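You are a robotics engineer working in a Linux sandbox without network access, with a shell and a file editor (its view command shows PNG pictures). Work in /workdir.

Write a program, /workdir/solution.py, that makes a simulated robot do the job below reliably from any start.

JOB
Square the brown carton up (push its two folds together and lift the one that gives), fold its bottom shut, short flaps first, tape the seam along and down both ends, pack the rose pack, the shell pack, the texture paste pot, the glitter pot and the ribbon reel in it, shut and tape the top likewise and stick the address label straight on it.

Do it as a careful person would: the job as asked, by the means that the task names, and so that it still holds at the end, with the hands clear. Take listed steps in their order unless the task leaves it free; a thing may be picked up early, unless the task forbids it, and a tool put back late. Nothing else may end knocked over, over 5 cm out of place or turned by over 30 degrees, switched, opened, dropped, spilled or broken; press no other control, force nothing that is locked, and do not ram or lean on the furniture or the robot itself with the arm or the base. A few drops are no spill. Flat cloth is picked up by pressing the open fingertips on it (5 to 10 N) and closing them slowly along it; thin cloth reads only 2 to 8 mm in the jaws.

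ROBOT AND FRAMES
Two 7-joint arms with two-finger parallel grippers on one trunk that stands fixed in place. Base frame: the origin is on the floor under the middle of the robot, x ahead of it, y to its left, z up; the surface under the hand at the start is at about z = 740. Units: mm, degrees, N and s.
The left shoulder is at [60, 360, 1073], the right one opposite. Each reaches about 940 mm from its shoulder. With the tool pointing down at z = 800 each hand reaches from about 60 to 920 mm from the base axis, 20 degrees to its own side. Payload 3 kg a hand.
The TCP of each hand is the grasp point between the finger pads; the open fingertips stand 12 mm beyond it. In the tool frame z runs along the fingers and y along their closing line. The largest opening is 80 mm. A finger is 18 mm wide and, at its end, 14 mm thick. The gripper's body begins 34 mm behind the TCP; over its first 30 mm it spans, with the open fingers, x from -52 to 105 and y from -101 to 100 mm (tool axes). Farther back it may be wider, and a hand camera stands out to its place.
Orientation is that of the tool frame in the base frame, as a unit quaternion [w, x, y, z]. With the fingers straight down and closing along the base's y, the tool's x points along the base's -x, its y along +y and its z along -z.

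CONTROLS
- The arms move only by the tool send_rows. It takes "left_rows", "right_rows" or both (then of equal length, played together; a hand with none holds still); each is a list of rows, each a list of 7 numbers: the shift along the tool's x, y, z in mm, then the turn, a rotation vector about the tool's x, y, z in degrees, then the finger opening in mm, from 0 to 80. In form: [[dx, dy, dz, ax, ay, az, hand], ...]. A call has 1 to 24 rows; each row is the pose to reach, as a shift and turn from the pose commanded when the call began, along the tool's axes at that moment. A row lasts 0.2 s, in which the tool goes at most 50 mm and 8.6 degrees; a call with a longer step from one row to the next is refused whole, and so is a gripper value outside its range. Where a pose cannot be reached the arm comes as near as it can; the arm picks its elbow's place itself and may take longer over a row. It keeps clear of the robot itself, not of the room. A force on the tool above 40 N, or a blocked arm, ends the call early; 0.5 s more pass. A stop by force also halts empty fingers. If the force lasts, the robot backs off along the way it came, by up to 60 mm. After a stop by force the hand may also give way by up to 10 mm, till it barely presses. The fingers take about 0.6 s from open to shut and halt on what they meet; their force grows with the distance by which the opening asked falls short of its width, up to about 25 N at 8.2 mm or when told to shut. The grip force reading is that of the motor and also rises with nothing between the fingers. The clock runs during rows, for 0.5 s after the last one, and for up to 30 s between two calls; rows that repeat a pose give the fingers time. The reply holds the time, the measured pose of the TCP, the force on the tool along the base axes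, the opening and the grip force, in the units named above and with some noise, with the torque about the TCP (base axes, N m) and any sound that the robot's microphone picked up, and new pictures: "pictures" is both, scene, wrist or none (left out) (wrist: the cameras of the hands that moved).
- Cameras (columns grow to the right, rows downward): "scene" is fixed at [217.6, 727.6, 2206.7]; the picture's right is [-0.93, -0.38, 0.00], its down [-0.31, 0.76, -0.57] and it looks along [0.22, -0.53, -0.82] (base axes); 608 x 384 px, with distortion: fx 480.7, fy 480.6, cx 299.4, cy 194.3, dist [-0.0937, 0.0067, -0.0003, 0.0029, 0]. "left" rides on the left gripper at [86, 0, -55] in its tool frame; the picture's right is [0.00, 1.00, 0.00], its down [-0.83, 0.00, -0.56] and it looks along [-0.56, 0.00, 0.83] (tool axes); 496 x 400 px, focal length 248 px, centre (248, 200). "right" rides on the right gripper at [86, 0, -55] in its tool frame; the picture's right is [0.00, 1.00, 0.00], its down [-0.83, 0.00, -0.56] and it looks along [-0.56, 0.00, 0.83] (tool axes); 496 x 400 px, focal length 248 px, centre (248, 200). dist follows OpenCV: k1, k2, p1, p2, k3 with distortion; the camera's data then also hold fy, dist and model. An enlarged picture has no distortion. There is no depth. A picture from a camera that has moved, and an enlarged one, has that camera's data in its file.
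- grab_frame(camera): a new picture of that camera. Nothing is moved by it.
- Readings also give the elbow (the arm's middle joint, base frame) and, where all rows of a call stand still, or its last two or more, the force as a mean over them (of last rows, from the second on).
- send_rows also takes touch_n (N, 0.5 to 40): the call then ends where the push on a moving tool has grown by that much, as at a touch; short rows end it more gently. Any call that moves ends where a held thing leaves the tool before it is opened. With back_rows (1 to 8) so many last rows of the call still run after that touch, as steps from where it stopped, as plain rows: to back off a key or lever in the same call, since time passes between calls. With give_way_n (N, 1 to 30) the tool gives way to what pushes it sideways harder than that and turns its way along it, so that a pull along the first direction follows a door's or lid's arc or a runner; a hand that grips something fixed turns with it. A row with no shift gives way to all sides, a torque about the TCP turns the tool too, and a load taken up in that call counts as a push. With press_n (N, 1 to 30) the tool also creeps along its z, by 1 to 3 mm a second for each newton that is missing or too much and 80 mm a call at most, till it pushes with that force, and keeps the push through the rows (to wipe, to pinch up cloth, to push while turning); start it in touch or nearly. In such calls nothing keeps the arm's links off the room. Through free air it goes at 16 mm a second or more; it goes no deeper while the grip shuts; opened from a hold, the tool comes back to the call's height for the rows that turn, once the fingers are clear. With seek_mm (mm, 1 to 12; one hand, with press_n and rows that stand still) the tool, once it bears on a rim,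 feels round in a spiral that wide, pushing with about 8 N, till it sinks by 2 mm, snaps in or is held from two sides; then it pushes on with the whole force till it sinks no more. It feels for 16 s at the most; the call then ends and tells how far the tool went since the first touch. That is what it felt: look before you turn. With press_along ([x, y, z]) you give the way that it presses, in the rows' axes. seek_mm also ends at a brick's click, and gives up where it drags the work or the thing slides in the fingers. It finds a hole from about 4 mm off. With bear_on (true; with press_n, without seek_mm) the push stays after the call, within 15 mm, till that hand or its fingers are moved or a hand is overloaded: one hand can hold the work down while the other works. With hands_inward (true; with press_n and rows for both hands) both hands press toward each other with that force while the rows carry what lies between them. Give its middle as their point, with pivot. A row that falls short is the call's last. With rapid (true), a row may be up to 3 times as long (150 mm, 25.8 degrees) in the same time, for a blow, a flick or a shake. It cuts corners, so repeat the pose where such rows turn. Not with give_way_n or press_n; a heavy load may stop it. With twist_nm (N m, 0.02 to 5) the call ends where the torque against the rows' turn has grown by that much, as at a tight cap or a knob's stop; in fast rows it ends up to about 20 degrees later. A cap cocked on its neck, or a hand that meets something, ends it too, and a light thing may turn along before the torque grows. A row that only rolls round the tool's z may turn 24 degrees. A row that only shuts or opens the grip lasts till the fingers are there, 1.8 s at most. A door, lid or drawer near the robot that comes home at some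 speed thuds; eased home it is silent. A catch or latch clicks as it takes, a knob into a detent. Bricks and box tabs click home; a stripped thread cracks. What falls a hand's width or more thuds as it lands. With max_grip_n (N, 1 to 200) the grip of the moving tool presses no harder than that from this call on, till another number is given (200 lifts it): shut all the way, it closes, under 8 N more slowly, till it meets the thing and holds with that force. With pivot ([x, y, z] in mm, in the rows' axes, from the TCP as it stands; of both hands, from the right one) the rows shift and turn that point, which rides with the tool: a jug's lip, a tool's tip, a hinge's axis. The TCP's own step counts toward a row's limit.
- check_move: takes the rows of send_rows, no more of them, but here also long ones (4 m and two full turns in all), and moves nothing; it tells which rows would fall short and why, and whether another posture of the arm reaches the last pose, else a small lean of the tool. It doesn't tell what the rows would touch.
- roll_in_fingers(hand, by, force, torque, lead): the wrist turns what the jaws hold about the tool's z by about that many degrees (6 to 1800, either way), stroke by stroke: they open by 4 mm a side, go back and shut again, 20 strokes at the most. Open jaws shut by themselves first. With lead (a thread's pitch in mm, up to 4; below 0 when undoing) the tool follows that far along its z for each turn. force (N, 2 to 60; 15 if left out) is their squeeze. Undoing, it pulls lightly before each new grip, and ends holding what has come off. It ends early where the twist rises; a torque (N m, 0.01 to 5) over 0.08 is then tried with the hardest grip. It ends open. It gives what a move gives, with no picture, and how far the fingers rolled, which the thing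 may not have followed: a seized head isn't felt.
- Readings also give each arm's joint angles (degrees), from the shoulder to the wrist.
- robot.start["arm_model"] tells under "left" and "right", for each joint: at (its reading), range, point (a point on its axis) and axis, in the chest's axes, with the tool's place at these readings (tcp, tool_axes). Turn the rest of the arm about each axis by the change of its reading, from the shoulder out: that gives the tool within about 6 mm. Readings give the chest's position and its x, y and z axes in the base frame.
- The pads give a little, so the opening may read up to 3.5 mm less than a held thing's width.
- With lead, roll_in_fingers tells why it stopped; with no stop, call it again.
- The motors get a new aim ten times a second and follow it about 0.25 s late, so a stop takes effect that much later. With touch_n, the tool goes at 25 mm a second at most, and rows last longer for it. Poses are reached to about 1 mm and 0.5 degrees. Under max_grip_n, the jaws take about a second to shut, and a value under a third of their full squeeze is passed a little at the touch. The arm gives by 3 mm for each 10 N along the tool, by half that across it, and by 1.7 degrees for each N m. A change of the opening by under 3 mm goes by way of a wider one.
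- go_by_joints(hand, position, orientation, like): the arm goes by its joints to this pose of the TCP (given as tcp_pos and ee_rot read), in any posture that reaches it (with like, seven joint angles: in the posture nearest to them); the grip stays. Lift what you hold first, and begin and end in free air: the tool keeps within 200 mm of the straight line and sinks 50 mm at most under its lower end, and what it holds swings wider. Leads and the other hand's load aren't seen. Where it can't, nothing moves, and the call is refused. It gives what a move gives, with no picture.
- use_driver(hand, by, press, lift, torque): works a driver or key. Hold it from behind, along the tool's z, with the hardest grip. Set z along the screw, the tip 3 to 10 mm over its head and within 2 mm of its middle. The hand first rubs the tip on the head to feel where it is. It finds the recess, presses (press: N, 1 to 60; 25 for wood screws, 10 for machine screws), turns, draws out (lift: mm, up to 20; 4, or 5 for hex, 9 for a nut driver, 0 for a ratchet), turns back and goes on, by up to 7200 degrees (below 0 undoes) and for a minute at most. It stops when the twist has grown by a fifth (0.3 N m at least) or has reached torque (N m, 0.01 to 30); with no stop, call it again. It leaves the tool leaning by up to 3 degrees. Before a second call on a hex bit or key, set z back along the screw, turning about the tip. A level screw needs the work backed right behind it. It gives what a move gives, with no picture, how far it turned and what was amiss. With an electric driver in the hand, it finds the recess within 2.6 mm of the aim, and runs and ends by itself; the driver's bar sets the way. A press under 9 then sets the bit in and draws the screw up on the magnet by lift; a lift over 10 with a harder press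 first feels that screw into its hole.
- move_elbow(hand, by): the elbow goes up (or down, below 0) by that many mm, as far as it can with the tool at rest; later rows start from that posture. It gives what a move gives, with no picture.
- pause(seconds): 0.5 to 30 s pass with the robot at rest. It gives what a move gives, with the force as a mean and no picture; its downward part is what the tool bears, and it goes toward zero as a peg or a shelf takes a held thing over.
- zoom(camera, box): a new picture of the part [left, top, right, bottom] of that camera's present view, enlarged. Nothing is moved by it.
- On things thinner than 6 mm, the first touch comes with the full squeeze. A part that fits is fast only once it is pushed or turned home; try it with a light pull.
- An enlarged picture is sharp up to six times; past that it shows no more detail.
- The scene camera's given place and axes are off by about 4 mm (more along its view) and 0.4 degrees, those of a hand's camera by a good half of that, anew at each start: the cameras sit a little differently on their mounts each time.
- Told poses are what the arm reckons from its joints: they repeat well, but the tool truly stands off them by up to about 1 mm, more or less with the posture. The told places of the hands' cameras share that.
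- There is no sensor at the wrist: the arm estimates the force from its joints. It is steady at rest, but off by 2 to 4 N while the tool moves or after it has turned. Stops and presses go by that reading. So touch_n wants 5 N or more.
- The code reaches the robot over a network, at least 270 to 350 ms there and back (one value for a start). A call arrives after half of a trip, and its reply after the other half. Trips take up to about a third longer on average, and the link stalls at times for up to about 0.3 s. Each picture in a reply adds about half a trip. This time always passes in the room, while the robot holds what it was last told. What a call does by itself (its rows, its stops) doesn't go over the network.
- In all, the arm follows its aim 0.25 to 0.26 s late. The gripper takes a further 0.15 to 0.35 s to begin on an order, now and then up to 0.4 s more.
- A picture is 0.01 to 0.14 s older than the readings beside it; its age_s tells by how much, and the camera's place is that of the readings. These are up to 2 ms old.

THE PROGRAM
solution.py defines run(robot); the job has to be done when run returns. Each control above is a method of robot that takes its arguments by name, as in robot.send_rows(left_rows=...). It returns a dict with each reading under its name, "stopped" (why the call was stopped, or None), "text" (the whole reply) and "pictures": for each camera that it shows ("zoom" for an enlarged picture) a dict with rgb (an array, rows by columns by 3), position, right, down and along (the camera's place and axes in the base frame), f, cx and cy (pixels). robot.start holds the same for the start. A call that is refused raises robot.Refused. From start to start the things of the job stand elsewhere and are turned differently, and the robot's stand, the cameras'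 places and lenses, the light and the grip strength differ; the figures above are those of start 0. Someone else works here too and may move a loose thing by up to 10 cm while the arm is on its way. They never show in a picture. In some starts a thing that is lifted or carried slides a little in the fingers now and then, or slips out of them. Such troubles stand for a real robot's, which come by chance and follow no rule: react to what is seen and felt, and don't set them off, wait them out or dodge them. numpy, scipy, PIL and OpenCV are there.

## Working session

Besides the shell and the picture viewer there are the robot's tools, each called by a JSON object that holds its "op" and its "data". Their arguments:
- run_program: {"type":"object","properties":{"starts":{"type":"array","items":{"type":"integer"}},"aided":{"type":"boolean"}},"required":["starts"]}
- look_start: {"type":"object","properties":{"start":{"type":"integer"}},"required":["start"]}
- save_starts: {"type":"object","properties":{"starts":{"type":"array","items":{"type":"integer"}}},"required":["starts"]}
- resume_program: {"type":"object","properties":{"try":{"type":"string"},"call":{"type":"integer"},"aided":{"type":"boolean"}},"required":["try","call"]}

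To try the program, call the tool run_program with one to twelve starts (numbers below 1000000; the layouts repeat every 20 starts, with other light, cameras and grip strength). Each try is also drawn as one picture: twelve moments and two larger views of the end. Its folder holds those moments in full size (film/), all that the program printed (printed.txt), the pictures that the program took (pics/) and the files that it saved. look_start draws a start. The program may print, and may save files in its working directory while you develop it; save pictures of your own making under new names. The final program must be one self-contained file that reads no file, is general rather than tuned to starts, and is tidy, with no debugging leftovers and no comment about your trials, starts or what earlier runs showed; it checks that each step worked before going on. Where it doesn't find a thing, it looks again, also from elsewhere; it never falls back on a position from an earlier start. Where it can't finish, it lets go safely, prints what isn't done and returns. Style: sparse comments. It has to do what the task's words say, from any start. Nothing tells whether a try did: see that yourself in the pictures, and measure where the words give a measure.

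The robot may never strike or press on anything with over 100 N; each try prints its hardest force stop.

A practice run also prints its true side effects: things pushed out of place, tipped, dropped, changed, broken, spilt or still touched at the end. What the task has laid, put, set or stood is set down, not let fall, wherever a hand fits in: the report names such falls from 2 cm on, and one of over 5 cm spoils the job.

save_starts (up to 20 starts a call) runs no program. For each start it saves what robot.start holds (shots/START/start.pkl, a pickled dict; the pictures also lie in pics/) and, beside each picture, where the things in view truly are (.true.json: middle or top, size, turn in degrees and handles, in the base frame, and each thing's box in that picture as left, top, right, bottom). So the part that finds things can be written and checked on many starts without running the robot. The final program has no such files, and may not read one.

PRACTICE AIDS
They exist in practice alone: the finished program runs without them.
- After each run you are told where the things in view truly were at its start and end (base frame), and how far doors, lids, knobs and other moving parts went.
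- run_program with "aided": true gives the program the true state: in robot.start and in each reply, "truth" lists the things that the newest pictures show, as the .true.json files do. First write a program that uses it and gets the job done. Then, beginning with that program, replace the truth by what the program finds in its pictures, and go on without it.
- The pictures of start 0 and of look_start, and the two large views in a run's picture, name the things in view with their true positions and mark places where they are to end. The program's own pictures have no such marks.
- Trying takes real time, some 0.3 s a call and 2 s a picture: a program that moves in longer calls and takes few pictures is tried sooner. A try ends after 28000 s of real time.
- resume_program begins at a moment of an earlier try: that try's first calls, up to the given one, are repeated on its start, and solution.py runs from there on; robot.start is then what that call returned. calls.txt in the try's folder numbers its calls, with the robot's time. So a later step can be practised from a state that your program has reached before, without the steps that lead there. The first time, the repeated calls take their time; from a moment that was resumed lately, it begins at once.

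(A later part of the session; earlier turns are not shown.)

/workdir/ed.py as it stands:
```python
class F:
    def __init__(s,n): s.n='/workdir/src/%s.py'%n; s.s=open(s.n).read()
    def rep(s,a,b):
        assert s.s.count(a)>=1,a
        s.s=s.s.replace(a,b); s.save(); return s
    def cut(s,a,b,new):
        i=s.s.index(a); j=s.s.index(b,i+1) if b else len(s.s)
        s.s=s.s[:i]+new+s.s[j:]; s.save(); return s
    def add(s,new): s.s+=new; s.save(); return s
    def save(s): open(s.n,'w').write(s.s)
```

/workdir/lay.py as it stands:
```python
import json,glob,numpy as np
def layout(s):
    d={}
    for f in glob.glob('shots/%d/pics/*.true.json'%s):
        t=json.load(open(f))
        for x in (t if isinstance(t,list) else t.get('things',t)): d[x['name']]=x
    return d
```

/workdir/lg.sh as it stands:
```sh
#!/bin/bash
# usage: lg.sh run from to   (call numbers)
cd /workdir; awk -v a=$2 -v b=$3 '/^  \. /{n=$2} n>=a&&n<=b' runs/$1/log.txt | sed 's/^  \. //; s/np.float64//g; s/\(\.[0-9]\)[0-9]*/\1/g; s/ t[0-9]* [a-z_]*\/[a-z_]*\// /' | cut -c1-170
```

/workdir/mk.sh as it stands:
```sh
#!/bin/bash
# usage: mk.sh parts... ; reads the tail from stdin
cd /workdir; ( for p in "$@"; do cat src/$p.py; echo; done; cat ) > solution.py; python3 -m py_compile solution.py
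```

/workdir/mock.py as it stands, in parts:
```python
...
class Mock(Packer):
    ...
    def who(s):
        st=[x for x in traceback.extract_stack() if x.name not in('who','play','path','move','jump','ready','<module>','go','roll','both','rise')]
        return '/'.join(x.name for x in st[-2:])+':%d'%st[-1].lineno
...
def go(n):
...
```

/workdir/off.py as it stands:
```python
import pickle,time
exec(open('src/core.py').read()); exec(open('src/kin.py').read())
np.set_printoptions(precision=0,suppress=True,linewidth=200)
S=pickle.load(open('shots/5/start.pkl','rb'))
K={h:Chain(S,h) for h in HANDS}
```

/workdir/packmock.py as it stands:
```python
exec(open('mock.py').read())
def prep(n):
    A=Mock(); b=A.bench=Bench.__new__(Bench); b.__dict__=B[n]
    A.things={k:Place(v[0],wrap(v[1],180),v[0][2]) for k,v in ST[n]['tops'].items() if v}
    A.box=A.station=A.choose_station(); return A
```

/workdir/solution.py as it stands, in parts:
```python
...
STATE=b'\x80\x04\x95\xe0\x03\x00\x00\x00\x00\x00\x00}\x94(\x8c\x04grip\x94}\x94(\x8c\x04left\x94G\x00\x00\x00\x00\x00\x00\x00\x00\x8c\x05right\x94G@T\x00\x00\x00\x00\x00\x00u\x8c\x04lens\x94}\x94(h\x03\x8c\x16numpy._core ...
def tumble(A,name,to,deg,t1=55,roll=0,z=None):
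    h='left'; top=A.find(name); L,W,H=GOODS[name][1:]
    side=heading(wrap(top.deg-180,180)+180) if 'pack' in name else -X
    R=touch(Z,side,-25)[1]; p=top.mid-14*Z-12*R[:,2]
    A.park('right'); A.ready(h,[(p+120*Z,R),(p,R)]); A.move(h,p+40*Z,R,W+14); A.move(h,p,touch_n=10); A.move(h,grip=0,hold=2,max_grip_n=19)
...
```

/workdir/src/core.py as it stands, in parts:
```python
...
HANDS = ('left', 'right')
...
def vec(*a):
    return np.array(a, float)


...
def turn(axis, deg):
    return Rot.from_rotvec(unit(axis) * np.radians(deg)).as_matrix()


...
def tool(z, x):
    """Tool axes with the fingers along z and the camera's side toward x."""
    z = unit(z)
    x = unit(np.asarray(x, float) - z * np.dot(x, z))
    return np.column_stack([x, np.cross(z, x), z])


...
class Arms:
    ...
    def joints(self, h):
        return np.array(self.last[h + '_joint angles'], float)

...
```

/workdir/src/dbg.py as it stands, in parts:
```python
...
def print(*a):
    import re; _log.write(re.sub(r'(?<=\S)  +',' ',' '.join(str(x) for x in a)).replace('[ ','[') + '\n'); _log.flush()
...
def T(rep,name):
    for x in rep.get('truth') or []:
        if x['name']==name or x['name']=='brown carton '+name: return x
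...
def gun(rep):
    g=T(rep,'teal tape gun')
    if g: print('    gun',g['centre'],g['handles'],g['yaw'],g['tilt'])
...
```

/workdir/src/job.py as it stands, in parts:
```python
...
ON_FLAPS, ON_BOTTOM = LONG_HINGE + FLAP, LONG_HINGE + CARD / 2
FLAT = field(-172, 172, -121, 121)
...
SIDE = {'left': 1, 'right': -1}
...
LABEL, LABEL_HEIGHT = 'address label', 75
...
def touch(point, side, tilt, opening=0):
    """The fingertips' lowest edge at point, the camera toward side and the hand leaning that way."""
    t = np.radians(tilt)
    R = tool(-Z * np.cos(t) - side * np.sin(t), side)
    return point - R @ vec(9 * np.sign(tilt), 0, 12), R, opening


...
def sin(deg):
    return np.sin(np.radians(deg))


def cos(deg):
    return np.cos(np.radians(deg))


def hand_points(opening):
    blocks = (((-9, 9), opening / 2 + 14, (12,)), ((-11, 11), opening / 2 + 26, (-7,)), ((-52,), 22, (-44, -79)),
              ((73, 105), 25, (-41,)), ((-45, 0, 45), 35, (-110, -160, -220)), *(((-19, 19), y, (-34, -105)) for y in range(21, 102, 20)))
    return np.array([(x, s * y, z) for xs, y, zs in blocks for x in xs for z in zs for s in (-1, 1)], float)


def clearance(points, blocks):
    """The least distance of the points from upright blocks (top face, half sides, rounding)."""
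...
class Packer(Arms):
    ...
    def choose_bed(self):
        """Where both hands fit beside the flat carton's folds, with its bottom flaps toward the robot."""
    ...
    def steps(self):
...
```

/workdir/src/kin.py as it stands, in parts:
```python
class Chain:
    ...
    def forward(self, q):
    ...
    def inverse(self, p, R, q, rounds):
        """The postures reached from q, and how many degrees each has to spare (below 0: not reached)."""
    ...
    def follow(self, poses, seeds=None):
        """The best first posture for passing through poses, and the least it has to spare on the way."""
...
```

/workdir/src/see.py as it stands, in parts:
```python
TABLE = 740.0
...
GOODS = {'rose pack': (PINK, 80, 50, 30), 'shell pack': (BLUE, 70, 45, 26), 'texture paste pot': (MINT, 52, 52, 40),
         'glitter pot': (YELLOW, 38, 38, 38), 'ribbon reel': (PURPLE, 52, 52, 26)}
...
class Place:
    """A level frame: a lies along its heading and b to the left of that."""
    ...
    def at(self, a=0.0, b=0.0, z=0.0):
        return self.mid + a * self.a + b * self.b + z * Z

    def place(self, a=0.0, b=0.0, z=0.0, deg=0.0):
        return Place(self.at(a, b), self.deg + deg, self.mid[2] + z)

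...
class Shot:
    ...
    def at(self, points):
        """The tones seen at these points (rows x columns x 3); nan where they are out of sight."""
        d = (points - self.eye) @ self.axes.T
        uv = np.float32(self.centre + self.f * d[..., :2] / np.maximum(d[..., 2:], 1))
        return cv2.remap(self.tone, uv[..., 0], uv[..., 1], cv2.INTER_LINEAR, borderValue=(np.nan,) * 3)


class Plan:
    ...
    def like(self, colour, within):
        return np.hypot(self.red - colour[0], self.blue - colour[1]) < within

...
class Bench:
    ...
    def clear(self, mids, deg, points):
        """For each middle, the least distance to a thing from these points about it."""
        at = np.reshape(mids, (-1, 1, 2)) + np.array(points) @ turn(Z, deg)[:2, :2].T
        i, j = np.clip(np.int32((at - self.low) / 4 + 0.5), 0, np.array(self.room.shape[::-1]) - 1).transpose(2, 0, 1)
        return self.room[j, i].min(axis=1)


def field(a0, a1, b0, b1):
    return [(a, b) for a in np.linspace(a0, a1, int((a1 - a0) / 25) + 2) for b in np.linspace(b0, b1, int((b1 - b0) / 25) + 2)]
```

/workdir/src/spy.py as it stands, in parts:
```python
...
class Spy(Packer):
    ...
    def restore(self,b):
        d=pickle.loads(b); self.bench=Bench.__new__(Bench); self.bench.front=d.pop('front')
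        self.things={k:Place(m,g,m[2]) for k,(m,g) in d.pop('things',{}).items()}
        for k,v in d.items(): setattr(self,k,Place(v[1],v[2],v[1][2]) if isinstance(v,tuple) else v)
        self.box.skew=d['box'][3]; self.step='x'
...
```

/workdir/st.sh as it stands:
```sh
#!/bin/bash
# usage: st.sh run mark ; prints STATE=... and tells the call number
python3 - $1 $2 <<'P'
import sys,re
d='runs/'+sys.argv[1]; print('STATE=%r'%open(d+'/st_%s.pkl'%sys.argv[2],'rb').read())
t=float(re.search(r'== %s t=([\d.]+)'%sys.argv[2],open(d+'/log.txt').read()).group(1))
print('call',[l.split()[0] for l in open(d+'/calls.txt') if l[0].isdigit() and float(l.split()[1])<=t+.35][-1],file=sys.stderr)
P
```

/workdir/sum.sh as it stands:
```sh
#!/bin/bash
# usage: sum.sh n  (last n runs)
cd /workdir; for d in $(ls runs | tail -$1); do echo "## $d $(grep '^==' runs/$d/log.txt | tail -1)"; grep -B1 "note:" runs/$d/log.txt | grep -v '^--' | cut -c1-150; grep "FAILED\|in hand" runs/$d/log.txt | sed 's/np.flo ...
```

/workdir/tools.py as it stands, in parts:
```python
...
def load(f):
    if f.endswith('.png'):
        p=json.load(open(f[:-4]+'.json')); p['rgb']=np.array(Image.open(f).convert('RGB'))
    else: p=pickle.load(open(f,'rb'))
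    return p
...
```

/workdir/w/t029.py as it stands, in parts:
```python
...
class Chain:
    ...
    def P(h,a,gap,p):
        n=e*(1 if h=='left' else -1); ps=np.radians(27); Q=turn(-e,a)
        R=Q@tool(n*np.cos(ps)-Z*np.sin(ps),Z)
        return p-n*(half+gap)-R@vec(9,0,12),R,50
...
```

View /workdir/w/a.png

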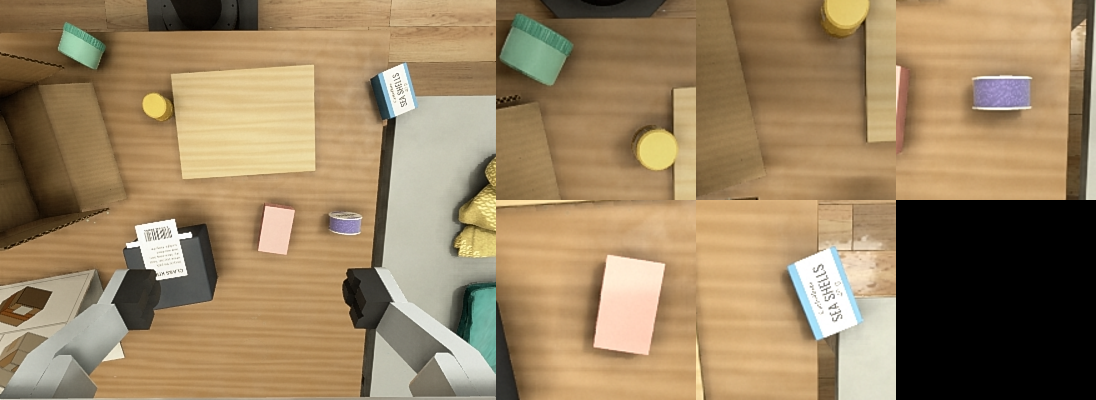

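```bash
cd /workdir && python3 - <<'E'
exec(open('packmock.py').read())
A=prep(8); box=A.station
def clamp(h,z,deg,el=27,az=13):
    now=Place(box.mid,az,z); inward=-SIDE[h]*now.b
    R=turn(now.b,deg)@tool(inward*cos(el)-Z*sin(el),Z); return now.mid-inward*73.5-R@vec(9,0,12),R
rng=np.random.default_rng(0)
for h in HANDS:
  c=A.chain[h]
  for z,deg in ((121,-30),(118,60),(103,-60),(76,30)):
    p,R=clamp(h,TABLE+z,deg)
    q0,sp0=c.follow([(p,R)])
    q,sp=c.inverse(p,R,rng.uniform(c.lo,c.hi,(1500,7)),3)
    for _ in range(12): q,sp=c.inverse(p,R,q,3)
    q=q[(sp>5)&(np.abs(q[:,2])<90)]; P=c.forward(q)[2]; ok=P[:,3,2]>1000; q=q[ok]; P=P[ok]; o=np.argsort(q[:,6])
    print(h,z,deg,'picked',q0.round(),c.forward(q0[None])[2][0,4].round())
    print('    ',' '.join('q3 %d q7 %d e%d w%d|'%(q[k,2],q[k,6],P[k,3,2],P[k,4,2]-TABLE) for k in o[np.linspace(0,len(o)-1,6).astype(int)]))
E
```

```text
left 121 -30 picked [ 37.  31.   5. 117. 148.  37. -18.] [ 439.   23. 1018.]
     q3 55 q7 -63 e1223 w269| q3 39 q7 -40 e1272 w280| q3 8 q7 -19 e1299 w278| q3 -21 q7 -5 e1296 w272| q3 -50 q7 12 e1256 w257| q3 -64 q7 28 e1182 w238|
left 118 60 picked [ 29.  40.   3. 109. 100.  67.  94.] [518.  83. 977.]
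     q3 24 q7 93 e1253 w237| q3 -1 q7 94 e1263 w236| q3 -19 q7 96 e1257 w235| q3 -40 q7 100 e1233 w231| q3 -56 q7 107 e1185 w224| q3 -64 q7 113 e1142 w217|
left 103 -60 picked [ -6.  50.  47. 118. 162.  44. -89.] [453.  65. 966.]Traceback (most recent call last):
  File "<stdin>", line 16, in <module>
IndexError: index 0 is out of bounds for axis 0 with size 0
```

```bash
cd /workdir && cat > w/wl.py <<'E'
exec(open('mock.py').read())
_put=Mock.put
def put(s,h,p,R,q):
    _put(s,h,p,R,q); z=s.chain[h].forward(np.array(q)[None])[2][0,4,2]-TABLE
    if z<160: k='LOW '+h[0]+' '+s.who().split(':')[0]; s.low[k]=min(s.low.get(k,999),round(z))
Mock.put=put
Mock.who=lambda s:(lambda st:'/'.join(x.name for x in st[-1:])+':%d'%st[-1].lineno)([x for x in traceback.extract_stack() if x.name not in('who','<lambda>','put','play','path','move','jump','ready','<module>','go','roll','both','rise')])
E
python3 - <<'E'
exec(open('w/wl.py').read())
for n in (8,0,3,6,15): go(n)
E
grep -h "tip_over\|ready/jump\|JUMP" runs/068_start20[3578]/log.txt | grep "JUMP | l" | grep tip_over | cut -c1-90
```

```text
8 [ 550. -192.] {} 4
0 [ 559. -280.] {} 3
3 [ 571. -304.] {'r take_gun:353 j8': 4} 2
6 [ 611. -288.] {} 1
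15 [ 540. -200.] {} 3
  . 139 t348 tip_over/ready/jump:153 JUMP | l [526 -148 1068] F[-1 -2 1] w59.7
  . 143 t356 tip_over/ready/jump:153 JUMP | l [513 -29 1067] F[0 -1 0] w59.4
  . 134 t333 tip_over/ready/jump:153 JUMP | l [510 -29 1068] F[0 -2 0] w60.5
  . 134 t336 tip_over/ready/jump:153 JUMP | l [518 -36 1067] F[-5 3 2] w59.8
```

```bash
cd /workdir && ./lg.sh 068_start208 130 133 | grep true; python3 - <<'E'
exec(open('packmock.py').read())
A=prep(8)
def course(h,start,end,half,deg,lift):
    def clamp(t,z,deg,gap):
        now = Place(start.mid + (end.mid - start.mid) * t, start.deg + (end.deg - start.deg) * t, z); inward = -SIDE[h] * now.b
        R = turn(now.b, deg) @ tool(inward * cos(27) - Z * sin(27), Z); return now.mid - inward * (half + gap) - R @ vec(9, 0, 12), R, 50
    return [clamp(*w) for w in [(0, 1070, 0, 70), (0, start.mid[2], deg, 15), *[(t, TABLE + lift, deg + 90 * t, 0) for t in (0, 1)], (1, end.mid[2], deg + 90, 0)]]
goal=A.station; half=goal.place(deg=-12); box=Place((566,-190),12,TABLE); c=A.chain['left']
for C in (course('left',box.place(-15,0,ON_FLAPS),half.place(z=118.5),73.5,-30,185),course('left',half.place(-24,0,103.5),goal.place(z=76),73.5,-60,145),course('left',half.place(-24,0,103.5),goal.place(z=76),73.5,-57,145)):
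    seen=set()
    for s in c.seeds:
        q,sp=c.follow(C,s[None])
        if sp>-3:
            k=tuple((q/25).round())
            if k in seen: continue
            seen.add(k); qq=q[None]; w=[]
            for (p0,R0,_),(p1,R1,_) in zip(C,C[1:]):
                r=Rot.from_matrix(R0.T@R1).as_rotvec()
                for t in np.linspace(0,1,6): qq,_=c.inverse(p0+(p1-p0)*t,R0@Rot.from_rotvec(r*t).as_matrix(),qq,7)
                w.append((round(c.forward(qq)[2][0,4,2]-TABLE),round(qq[0,4]),round(qq[0,5])))
            print(q.round(),round(sp),w)
    print()
E
```

```text
     w145 true [563. -190. 861.] az 11 up 1.0 th 87 B ERR [-0.7 1.2] -0.1 skew -3.0
[ 49.   1. -13. 129.  98.  37.  58.] 14 [(276, 146, 41), (338, 142, 34), (294, 83, 74), (232, 85, 75)]
[ 17.   1.  19. 129.  98.  37.  58.] 14 [(279, 145, 38), (339, 143, 32), (294, 81, 73), (232, 85, 75)]
[ 28.   1.   7. 129.  98.  37.  58.] 14 [(278, 146, 39), (338, 142, 33), (294, 82, 73), (232, 85, 75)]
[-48.  20.  91. 129.  87.  19.  57.] 13 [(281, 146, 33), (341, 143, 30), (294, 80, 71), (232, 84, 74)]
[ -4.   1.  40. 129.  97.  36.  58.] 13 [(280, 145, 35), (340, 143, 31), (294, 81, 72), (232, 84, 75)]
[-18.   2.  55. 129.  97.  36.  58.] 13 [(281, 146, 34), (340, 143, 31), (294, 80, 72), (232, 84, 74)]

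[ 44.   4. -14. 126.  87.  50.  59.] 16 [(233, 148, 56), (275, 146, 48), (291, 98, 41), (227, 101, 42)]
[ 57.   4. -26. 126.  88.  51.  59.] 15 [(232, 149, 58), (275, 147, 49), (291, 98, 42), (227, 101, 43)]
[ 14.   4.  18. 126.  86.  48.  59.] 18 [(234, 146, 53), (276, 146, 46), (292, 96, 38), (227, 100, 41)]
[ 26.   3.   5. 126.  86.  49.  59.] 17 [(234, 147, 54), (275, 146, 47), (292, 97, 40), (227, 100, 41)]
[-43.  13.  78. 127.  78.  38.  61.] 19 [(235, 143, 46), (276, 145, 43), (292, 93, 34), (228, 98, 39)]
[ -4.   4.  35. 126.  85.  47.  60.] 18 [(235, 145, 50), (276, 146, 45), (292, 95, 37), (228, 99, 40)]
[-19.   5.  51. 126.  84.  46.  60.] 19 [(235, 144, 48), (276, 145, 44), (292, 94, 36), (228, 99, 39)]

[ 44.   4. -14. 126.  87.  50.  59.] 17 [(236, 147, 55), (278, 145, 47), (289, 97, 43), (225, 100, 44)]
[ 57.   4. -26. 126.  88.  51.  59.] 16 [(235, 148, 57), (278, 146, 48), (289, 98, 44), (225, 100, 45)]
[ 14.   4.  18. 126.  86.  48.  59.] 19 [(238, 145, 51), (279, 145, 45), (289, 96, 41), (225, 99, 43)]
[ 26.   3.   5. 126.  86.  49.  59.] 18 [(237, 145, 53), (279, 145, 46), (289, 96, 42), (225, 99, 43)]
[-43.  13.  78. 127.  78.  38.  61.] 20 [(238, 142, 44), (280, 144, 42), (290, 92, 37), (225, 97, 41)]
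[ -4.   4.  35. 126.  85.  47.  60.] 20 [(238, 144, 49), (279, 144, 44), (289, 94, 39), (225, 98, 42)]
[-19.   5.  51. 126.  84.  46.  60.] 20 [(238, 143, 47), (280, 144, 43), (290, 94, 38), (225, 98, 42)]
```

```bash
cd /workdir && python3 - <<'E'
exec(open('packmock.py').read())
A=prep(8)
def course(h,start,end,half,deg,lift):
    def clamp(t,z,deg,gap):
        now = Place(start.mid + (end.mid - start.mid) * t, start.deg + (end.deg - start.deg) * t, z); inward = -SIDE[h] * now.b
        R = turn(now.b, deg) @ tool(inward * cos(27) - Z * sin(27), Z); return now.mid - inward * (half + gap) - R @ vec(9, 0, 12), R, 50
    return [clamp(*w) for w in [(0, 1070, 0, 70), (0, start.mid[2], deg, 15), *[(t, TABLE + lift, deg + 90 * t, 0) for t in (0, 1)], (1, end.mid[2], deg + 90, 0)]]
goal=A.station; half=goal.place(deg=-12); c=A.chain['left']; rng=np.random.default_rng(0); seen={}
for i in range(80):
    box=Place(vec(563,-190)+rng.normal(0,8,2),11+rng.normal(0,2),TABLE)
    q,sp=c.follow(course('left',box.place(-15,0,ON_FLAPS),half.place(z=118.5),73.5,-30,185)); k=int(c.forward(q[None])[2][0,4,2]//80)
    seen.setdefault(k,[q.round(),round(sp),0])[2]+=1
print(seen)
C=course('left',box.place(-15,0,ON_FLAPS),half.place(z=118.5),73.5,-30,185)
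q,sp=c.follow(C,rng.uniform(c.lo,c.hi,(600,7))); print(q.round(),sp,c.forward(q[None])[2][0,3:5].round())
E
```

```text
{15: [array([ 30.,   1.,   6., 130.,  98.,  36.,  58.]), 14, 80]}
[ 38.   3.  -0. 127.  96.  39.  59.] 14.166905102640172 [[ 139.  300. 1384.]
 [ 417.   90. 1202.]]
```

```bash
cd /workdir && cat > w/t.py <<'E'
class Done(Exception): pass
def run(robot):
    A=Spy(robot); A.restore(STATE); j=A.jump
    def jump(h,p,R,like):
        print('from',A.joints(h).round(),'like',like.round())
        for k in range(2):
            j(h,p,R,like); print('got',A.joints(h).round(),A.chain[h].forward(A.joints(h)[None])[2][0,3:5].round(),[l for l in A.last['text'].split('\n') if 'allow' in l])
        if h=='left': raise Done
    A.jump=jump
    steps(A,'flip','flip')
E
(./st.sh 068_start208 tape1; cat w/t.py) | ./mk.sh core kin see job dbg spy
```

```text
call 128
```

{"op": "resume_program", "data": {"try": "068_start208", "call": 128}}

```text
start 208: the program ran to its end; ended at 340 s after 10 calls; force stops 0; side effects: none; picture: runs/070_start208/film.png
truly, at the start (base frame, mm): brown carton middle [534.0, -247.0, 742.0], turned -66.0 degrees; rose pack middle [498.0, 27.0, 761.0], turned 74.0 degrees; brown carton inside top [494.0, -266.0, 813.0], turned -66.0 degrees; shell pack middle [532.0, 142.0, 759.0], turned 74.0 degrees; texture paste pot middle [406.0, 33.0, 766.0], turned 74.0 degrees; glitter pot middle [428.0, 110.0, 765.0], turned 74.0 degrees; ribbon reel middle [451.0, 187.0, 759.0], turned 74.0 degrees; address label middle [661.0, 60.0, 815.0], turned -111.0 degrees; brown carton left bottom flap middle [447.0, -254.0, 748.0], turned to 0.0 degrees (shut 90.0, open 0.0); label feeder middle [696.0,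 46.0, 777.0], turned -111.0 degrees; brown carton front bottom flap middle [456.0, -283.0, 742.0], turned to 0.0 degrees (shut 90.0, open 0.0); brown carton left wall middle [522.0, -220.0, 748.0], turned to 2.0 degrees (shut 90.0, open 0.0); brown carton back bottom flap middle [513.0, -410.0, 751.0], turned to 0.0 degrees (shut 90.0, open 0.0); brown carton left top flap middle [597.0, -186.0, 748.0], turned to 0.0 degrees (shut 90.0, open 0.0); brown carton back wall middle [592.0, -375.0, 751.0], turned to 178.0 degrees (shut 90.0, open 0.0); brown carton front top flap middle [613.0, -212.0, 742.0], turned to 0.0 degrees (shut 90.0, open 0.0)
truly, at the end (base frame, mm): brown carton middle [573.0, -261.0, 861.0], turned 11.0 degrees; rose pack middle [498.0, 27.0, 761.0], turned 74.0 degrees; brown carton inside top [559.0, -190.0, 906.0], turned 11.0 degrees; shell pack middle [532.0, 142.0, 759.0], turned 74.0 degrees; texture paste pot middle [406.0, 33.0, 766.0], turned 74.0 degrees; glitter pot middle [428.0, 110.0, 765.0], turned 74.0 degrees; ribbon reel middle [451.0, 187.0, 759.0], turned 74.0 degrees; address label middle [661.0, 60.0, 815.0], turned -112.0 degrees; brown carton front bottom flap middle [566.0, -226.0, 912.0], turned to 90.3 degrees (shut 90.0, open 0.0); brown carton back bottom flap middle [559.0, -154.0, 912.0], turned to 90.3 degrees (shut 90.0, open 0.0); brown carton back wall middle [552.0, -119.0, 861.0], turned to 92.8 degrees (shut 90.0, open 0.0); brown carton left bottom flap middle [498.0, -204.0, 908.0], turned to 90.0 degrees (shut 90.0, open 0.0); brown carton right bottom flap middle [627.0, -176.0, 908.0], turned to 90.0 degrees (shut 90.0, open 0.0); brown carton left wall middle [463.0, -209.0, 861.0], turned to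 87.2 degrees (shut 90.0, open 0.0); brown carton right wall middle [663.0, -170.0, 861.0], turned to 87.2 degrees (shut 90.0, open 0.0); brown carton front top flap middle [573.0, -260.0, 775.0], turned to 1.1 degrees (shut 90.0, open 0.0)
truly, parts that move: brown carton left bottom flap turns from 90 (shut) to 0 (open) degrees: 0 at the start, 0 to 113.8 on the way, 90 at the end; brown carton front bottom flap turns from 90 (shut) to 0 (open) degrees: 0 at the start, -0.9 to 90.3 on the way, 90.3 at the end; brown carton left wall turns from 90 (shut) to 0 (open) degrees: 2 at the start, 2 to 135 on the way, 87.2 at the end; brown carton back bottom flap turns from 90 (shut) to 0 (open) degrees: 0 at the start, -1.7 to 90.3 on the way, 90.3 at the end; brown carton left top flap turns from 90 (shut) to 0 (open) degrees: 0 at the start, 0 to 0 on the way, 0 at the end; brown carton back wall turns from 90 (shut) to 0 (open) degrees: 178 at the start, 45 to 178 on the way, 92.8 at the end; brown carton front top flap turns from 90 (shut) to 0 (open) degrees: 0 at the start, -0.3 to 3 on the way, 1.1 at the end; brown carton back top flap turns from 90 (shut) to 0 (open) degrees: 0 at the start, -0.1 to 2.9 on the way, 1.5 at the end
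```

```bash
cd /workdir && grep "from\|got\|  \. " runs/070_start208/log.txt | cut -c1-200 | head -12
```

```text
  . 1 t320 see_box/peer/rise:618 | r [734 -156 1060] F[-6 -2 -4] w79.8
from [17. 23. 0. 92. -1. 56. -173.] like [15. 22. 0. 87. 6. 95. 14.]
  . 2 t325 ready/jump/jump:153 JUMP | r [619 -188 1070] F[0 0 -2] w79.8
got [17. 22. -2. 87. 7. 95. 14.] [[246. -308. 1336.]
  . 3 t326 ready/jump/jump:153 JUMP | r [619 -188 1070] F[-1 0 -2] w79.8
got [17. 22. -2. 87. 7. 95. 14.] [[246. -308. 1336.]
  . 5 t330 turn_over/tip_over/ready:166 | r [577 -348 1068] F[1 1 0] w79.8
from [-133. 49. 142. 145. -28. 79. 26.] like [29. 1. 6. 130. 97. 38. 58.]
  . 6 t336 ready/jump/jump:153 JUMP | l [518 -37 1067] F[-4 3 2] w59.8
got [16. 1. 19. 130. 97. 38. 58.] [[131. 311. 1388.]
  . 7 t338 ready/jump/jump:153 JUMP | l [518 -37 1067] F[-4 4 2] w59.8
got [16. 1. 19. 130. 96. 38. 58.] [[131. 311. 1388.]
```

```bash
cd /workdir && python3 - <<'E'
from ed import F
F('spy').rep("""                if 'tape' in t: t+=' Lz %.0f q%s'%(r['left_force'][2],np.round(r['right_joint angles'][:4]).astype(int))
""","").rep("""r[h+'_grip_width'])
""","""r[h+'_grip_width'])
                        q=np.array(r[h+'_joint angles']); w=Spy.me.chain[h].forward(q[None])[2][0,4,2]-TABLE; u+=' %s%s%d%s'%(h[0],q.round().astype(int),w,' LOW'*int(w<150))
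                t+=' ##'+u
""").rep("                for h in HANDS:\n                    if h+'_rows'","                u=''\n                for h in HANDS:\n                    if h+'_rows'").rep("print('  .',t,*[l for l in r['text'].split('\\n') if l.startswith('heard')])","print('  .',t.replace(' ##',' '+' '.join(l for l in r['text'].split('\\n') if l.startswith('heard'))+'##'))")
E
sed -i "s/| sed 's\/^  \\\\. \/\/;/| sed 's\/##.*\/\/; s\/^  \\\\. \/\/;/" lg.sh; sed -i "s/| grep -v '^--' | cut/| grep -v '^--' | sed 's\/##.*\/\/' | cut/" sum.sh; tail -1 lg.sh | cut -c1-150
(./st.sh 068_start208 tape1; echo "def run(robot):
    A=Spy(robot); A.restore(STATE); steps(A,'flip','flip')") | ./mk.sh core kin see job dbg spy
```

```text
cd /workdir; awk -v a=$2 -v b=$3 '/^  \. /{n=$2} n>=a&&n<=b' runs/$1/log.txt | sed 's/##.*//; s/^  \. //; s/np.float64//g; s/\(\.[0-9]\)[0-9]*/\1/g; scall 128
```

{"op": "resume_program", "data": {"try": "068_start208", "call": 128}}

```text
start 208: the program ran to its end; ended at 394 s after 25 calls; force stops 0; side effects: none; picture: runs/071_start208/film.png
truly, at the start (base frame, mm): brown carton middle [534.0, -247.0, 742.0], turned -66.0 degrees; rose pack middle [498.0, 27.0, 761.0], turned 74.0 degrees; brown carton inside top [494.0, -266.0, 813.0], turned -66.0 degrees; shell pack middle [532.0, 142.0, 759.0], turned 74.0 degrees; texture paste pot middle [406.0, 33.0, 766.0], turned 74.0 degrees; glitter pot middle [428.0, 110.0, 765.0], turned 74.0 degrees; ribbon reel middle [451.0, 187.0, 759.0], turned 74.0 degrees; address label middle [661.0, 60.0, 815.0], turned -111.0 degrees; brown carton left bottom flap middle [447.0, -254.0, 748.0], turned to 0.0 degrees (shut 90.0, open 0.0); label feeder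 middle [696.0, 46.0, 777.0], turned -111.0 degrees; brown carton front bottom flap middle [456.0, -283.0, 742.0], turned to 0.0 degrees (shut 90.0, open 0.0); brown carton left wall middle [522.0, -220.0, 748.0], turned to 2.0 degrees (shut 90.0, open 0.0); brown carton back bottom flap middle [513.0, -410.0, 751.0], turned to 0.0 degrees (shut 90.0, open 0.0); brown carton left top flap middle [597.0, -186.0, 748.0], turned to 0.0 degrees (shut 90.0, open 0.0); brown carton back wall middle [592.0, -375.0, 751.0], turned to 178.0 degrees (shut 90.0, open 0.0); brown carton front top flap middle [613.0, -212.0, 742.0], turned to 0.0 degrees (shut 90.0, open 0.0)
truly, at the end (base frame, mm): brown carton middle [568.0, -270.0, 792.0], turned -169.0 degrees; rose pack middle [499.0, 27.0, 761.0], turned 73.0 degrees; brown carton inside top [554.0, -200.0, 748.0], turned -169.0 degrees; shell pack middle [532.0, 142.0, 759.0], turned 74.0 degrees; texture paste pot middle [406.0, 33.0, 766.0], turned 74.0 degrees; glitter pot middle [428.0, 110.0, 765.0], turned 74.0 degrees; ribbon reel middle [451.0, 187.0, 759.0], turned 74.0 degrees; address label middle [661.0, 68.0, 815.0], turned -115.0 degrees; brown carton left top flap middle [651.0, -180.0, 875.0], turned to 0.0 degrees (shut 90.0, open 0.0); brown carton front top flap middle [568.0, -269.0, 879.0], turned to 1.1 degrees (shut 90.0, open 0.0); brown carton back top flap middle [534.0, -131.0, 879.0], turned to 0.8 degrees (shut 90.0, open 0.0); brown carton right top flap middle [451.0, -220.0, 875.0], turned to 0.0 degrees (shut 90.0, open 0.0); brown carton left wall middle [651.0, -180.0, 792.0], turned to 87.3 degrees (shut 90.0, open 0.0); brown carton back wall middle [534.0, -130.0, 792.0], turned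 to 92.7 degrees (shut 90.0, open 0.0); brown carton right wall middle [451.0, -220.0, 792.0], turned to 87.3 degrees (shut 90.0, open 0.0); brown carton left bottom flap middle [616.0, -189.0, 746.0], turned to 89.9 degrees (shut 90.0, open 0.0)
truly, parts that move: brown carton left bottom flap turns from 90 (shut) to 0 (open) degrees: 0 at the start, 0 to 90 on the way, 89.9 at the end; brown carton front bottom flap turns from 90 (shut) to 0 (open) degrees: 0 at the start, 0 to 90.3 on the way, 90.2 at the end; brown carton left wall turns from 90 (shut) to 0 (open) degrees: 2 at the start, 2 to 87.3 on the way, 87.3 at the end; brown carton back bottom flap turns from 90 (shut) to 0 (open) degrees: 0 at the start, 0 to 90.3 on the way, 90.1 at the end; brown carton left top flap turns from 90 (shut) to 0 (open) degrees: 0 at the start, 0 to 0 on the way, 0 at the end; brown carton back wall turns from 90 (shut) to 0 (open) degrees: 178 at the start, 92.7 to 178 on the way, 92.7 at the end; brown carton front top flap turns from 90 (shut) to 0 (open) degrees: 0 at the start, 0 to 1.1 on the way, 1.1 at the end; brown carton right wall turns from 90 (shut) to 0 (open) degrees: 87.2 at the start, 87.2 to 87.3 on the way, 87.3 at the end
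```

```bash
cd /workdir && grep "tip_over.*##" runs/071_start208/log.txt | sed 's/ t[0-9].*##//' | cut -c1-200
```

```text
  . 4 r[-6 12 -12 112 54 97 45]475
  . 5 l[19 1 16 130 96 38 58]462
  . 6 l[27 31 13 119 144 37 -20]278 r[-5 28 -6 125 74 75 -6]272
  . 7 l[28 32 13 116 145 36 -20]279 r[-4 27 -5 127 75 74 -6]273
  . 8 l[14 36 20 106 79 59 92]307 r[-3 29 -9 113 55 97 78]322
  . 9 l[13 47 19 98 76 67 102]238 r[-3 40 -10 107 56 101 87]253
  . 10 l[14 48 19 97 76 66 102]232 r[-3 41 -10 106 56 101 86]244
  . 11 l[10 8 21 122 84 47 60]451 r[-7 5 -13 124 57 89 46]465
  . 12 l[-4 -38 3 147 2 71 -2]586
  . 15 r[-8 0 -13 128 56 89 46]474
  . 16 l[12 5 20 125 86 47 60]459
  . 17 l[23 36 16 120 146 51 -57]234 r[-6 26 -10 139 95 80 -47]231
  . 18 l[24 37 16 118 147 49 -57]235 r[-5 26 -8 140 97 78 -47]232
  . 19 l[9 36 33 113 99 33 54]298 r[1 31 -11 113 55 88 50]303
  . 20 l[8 45 32 109 97 37 60]237 r[0 42 -10 104 53 92 57]241
  . 21 l[9 46 31 108 97 37 59]228 r[0 43 -10 104 53 91 56]233
  . 22 l[2 2 36 129 100 34 56]455 r[-5 16 -14 109 52 99 44]468
  . 23 l[-15 -39 13 147 8 72 -8]587
```

```bash
cd /workdir && python3 - <<'E'
from ed import F
F('job').rep("""    return np.array([(x, s * y, z) for xs, y, zs in blocks for x in xs for z in zs for s in (-1, 1)], float)
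""","""    knob = [(x, y, -142) for x in (-20, 20) for y in (-60, -80, -100)]
    return np.array([(x, s * y, z) for xs, y, zs in blocks for x in xs for z in zs for s in (-1, 1)] + knob, float)
""").rep("""        blocks = [(self.box.place(z=150), (92, 120), 10), (self.box.place(z=172), (95, 65), 10)]
        for other, place in self.things.items():
            if other == LABEL:
                blocks += [(place, (35, 20), 10), (place.place(38), (50, 50), 10)]
            elif other != name:
                a, b = np.array(GOODS[other][1:3]) / 2
                blocks.append((place, (0, 0), a) if a == b else (place, (a - 5, b - 5), 5))
""","""        blocks = self.blocks(name) + [(self.box.place(z=150), (92, 120), 10), (self.box.place(z=172), (95, 65), 10)]
""").rep("""    def plan_pick(self, name):
""","""    def blocks(self, but=None):
        \"\"\"The goods and the label's feeder as obstacles.\"\"\"
        blocks = []
        for name, place in self.things.items():
            if name == LABEL:
                blocks += [(place, (35, 20), 10), (place.place(38), (50, 50), 10)]
            elif name != but:
                a, b = np.array(GOODS[name][1:3]) / 2
                blocks.append((place, (0, 0), a) if a == b else (place, (a - 5, b - 5), 5))
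        return blocks

    def plan_pick(self, name):
""")
E
cat > w/cl.py <<'E'
exec(open('mock.py').read())
_play=Mock.play
def play(s,tracks,*a,**o):
    st=[x.name for x in traceback.extract_stack()]; k=[n for n in st if n in('square','stand_up','fold','tape','turn_over','spread','raise_flaps')]
    if k:
        for h,t in tracks.items():
            P=np.vstack([p+hand_points(g)@R.T for p,R,g in t]); c=clearance(P,s.blocks()); key=h[0]+k[0][:5]
            if k[0]!='tape': c=min(c,clearance(P,[(s.gun.place(z=58),(0,0),52),(s.gun.place(-110,-27,42),(70,8),8),(s.gun.place(70,0,58),(40,30),8)]))
            if c<10: s.low[key]=min(s.low.get(key,99),round(c))
    return _play(s,tracks,*a,**o)
Mock.play=play
E
python3 - <<'E'
exec(open('w/cl.py').read())
for n in range(20): go(n)
import json
print([ {k:x[k] for k in('size','centre')} for x in (lambda t:t.get('things',t) if isinstance(t,dict) else t)(json.load(open(__import__('glob').glob('shots/8/pics/*scene.true.json')[0]))) if 'feeder' in x['name']])
E
```

```text
0 [ 559. -280.] {'lsquar': 10} 3
1 [ 550. -192.] {'lsquar': 5} 3
2 [ 550. -208.] {'lsquar': 2} 2
3 [ 571. -304.] {'lsquar': 10, 'r use_gun/take_gun:354 j8': 4} 2
4 [ 559. -192.] {} 6
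5 [ 550. -192.] {} 4
6 [ 611. -288.] {} 1
7 [ 550. -192.] {} 4
8 [ 550. -192.] {'lsquar': -7, 'lstand': 2, 'lturn_': -8} 4
9 [ 550. -192.] {} 5
10 [ 550. -272.] {'lsquar': -11, 'lstand': 2} 1
11 [ 561. -192.] {} 3
12 [ 561. -192.] {'l label/peel:613 j6': 4} 3
13 [ 559. -192.] {} 6
14 [ 550. -192.] {'lstand': 2, 'lturn_': 7} 3
15 [ 540. -200.] {'lstand': 7, 'lturn_': -10} 3
16 [ 550. -192.] {} 6
17 [ 550. -208.] {'lsquar': -10, 'lstand': 6, 'lturn_': -3} 4
18 [ 611. -248.] {'lsquar': -4, 'lturn_': -4} 1
19 [ 550. -192.] {} 4
[{'size': [120.0, 118.0, 75.0], 'centre': [696.0, 46.0, 777.0]}]
```

```bash
cd /workdir && python3 - <<'E'
exec(open('packmock.py').read())
for n in (1,2,8,10,17,18):
    A=prep(n); bed=A.choose_bed(); need = FLAT + field(-292, -172, -24, 24) + field(-250, -172, -105, 105) + field(172, 245, -20, 20)
    s='%d %s %d room %.0f'%(n,bed.mid[:2],bed.deg,A.bench.clear(bed.mid[:2],bed.deg,need)[0])
    for t,z,back in ((8,0,0),(26,0,0),(26,13,11),(26,26,22),(26,39,33),(26,65,55)):
        p,R,_=touch(bed.at(-177-back-18*cos(t),0,z),-bed.a,t); P=p+hand_points(24)@R.T
        c=[clearance(P[i:i+1],A.blocks()) for i in range(len(P))]; s+=' | %d %s'%(min(c),hand_points(24)[np.argmin(c)].astype(int))
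    print(s)
E
```

```text
1 [ 529. -288.] -90 room 38 | 38 [105 -25 -41] | 32 [105 -25 -41] | 21 [105 -25 -41] | 10 [105 -25 -41] | 0 [105 -25 -41] | 24 [105 -25 -41]
2 [ 479. -296.] -100 room 16 | 21 [105  25 -41] | 16 [105  25 -41] | 5 [105  25 -41] | 0 [105  25 -41] | 12 [105 -25 -41] | 38 [105 -25 -41]
8 [ 550. -296.] -100 room 28 | 17 [105  25 -41] | 11 [105  25 -41] | 1 [105  25 -41] | -7 [105  25 -41] | -5 [105  25 -41] | -4 [105  25 -41]
10 [ 533. -288.] -90 room 0 | 11 [ 73  25 -41] | -10 [ 73  25 -41] | 0 [ 73  25 -41] | -4 [105  25 -41] | 0 [105  25 -41] | 26 [105  25 -41]
17 [ 579. -288.] -100 room 17 | 6 [105  25 -41] | 1 [105  25 -41] | -1 [105  25 -41] | 0 [105  25 -41] | -3 [105  25 -41] | -4 [105  25 -41]
18 [ 591. -360.] -90 room 28 | 26 [105 -25 -41] | 21 [105 -25 -41] | 10 [105 -25 -41] | 0 [105 -25 -41] | -1 [105 -25 -41] | 24 [105 -25 -41]
```

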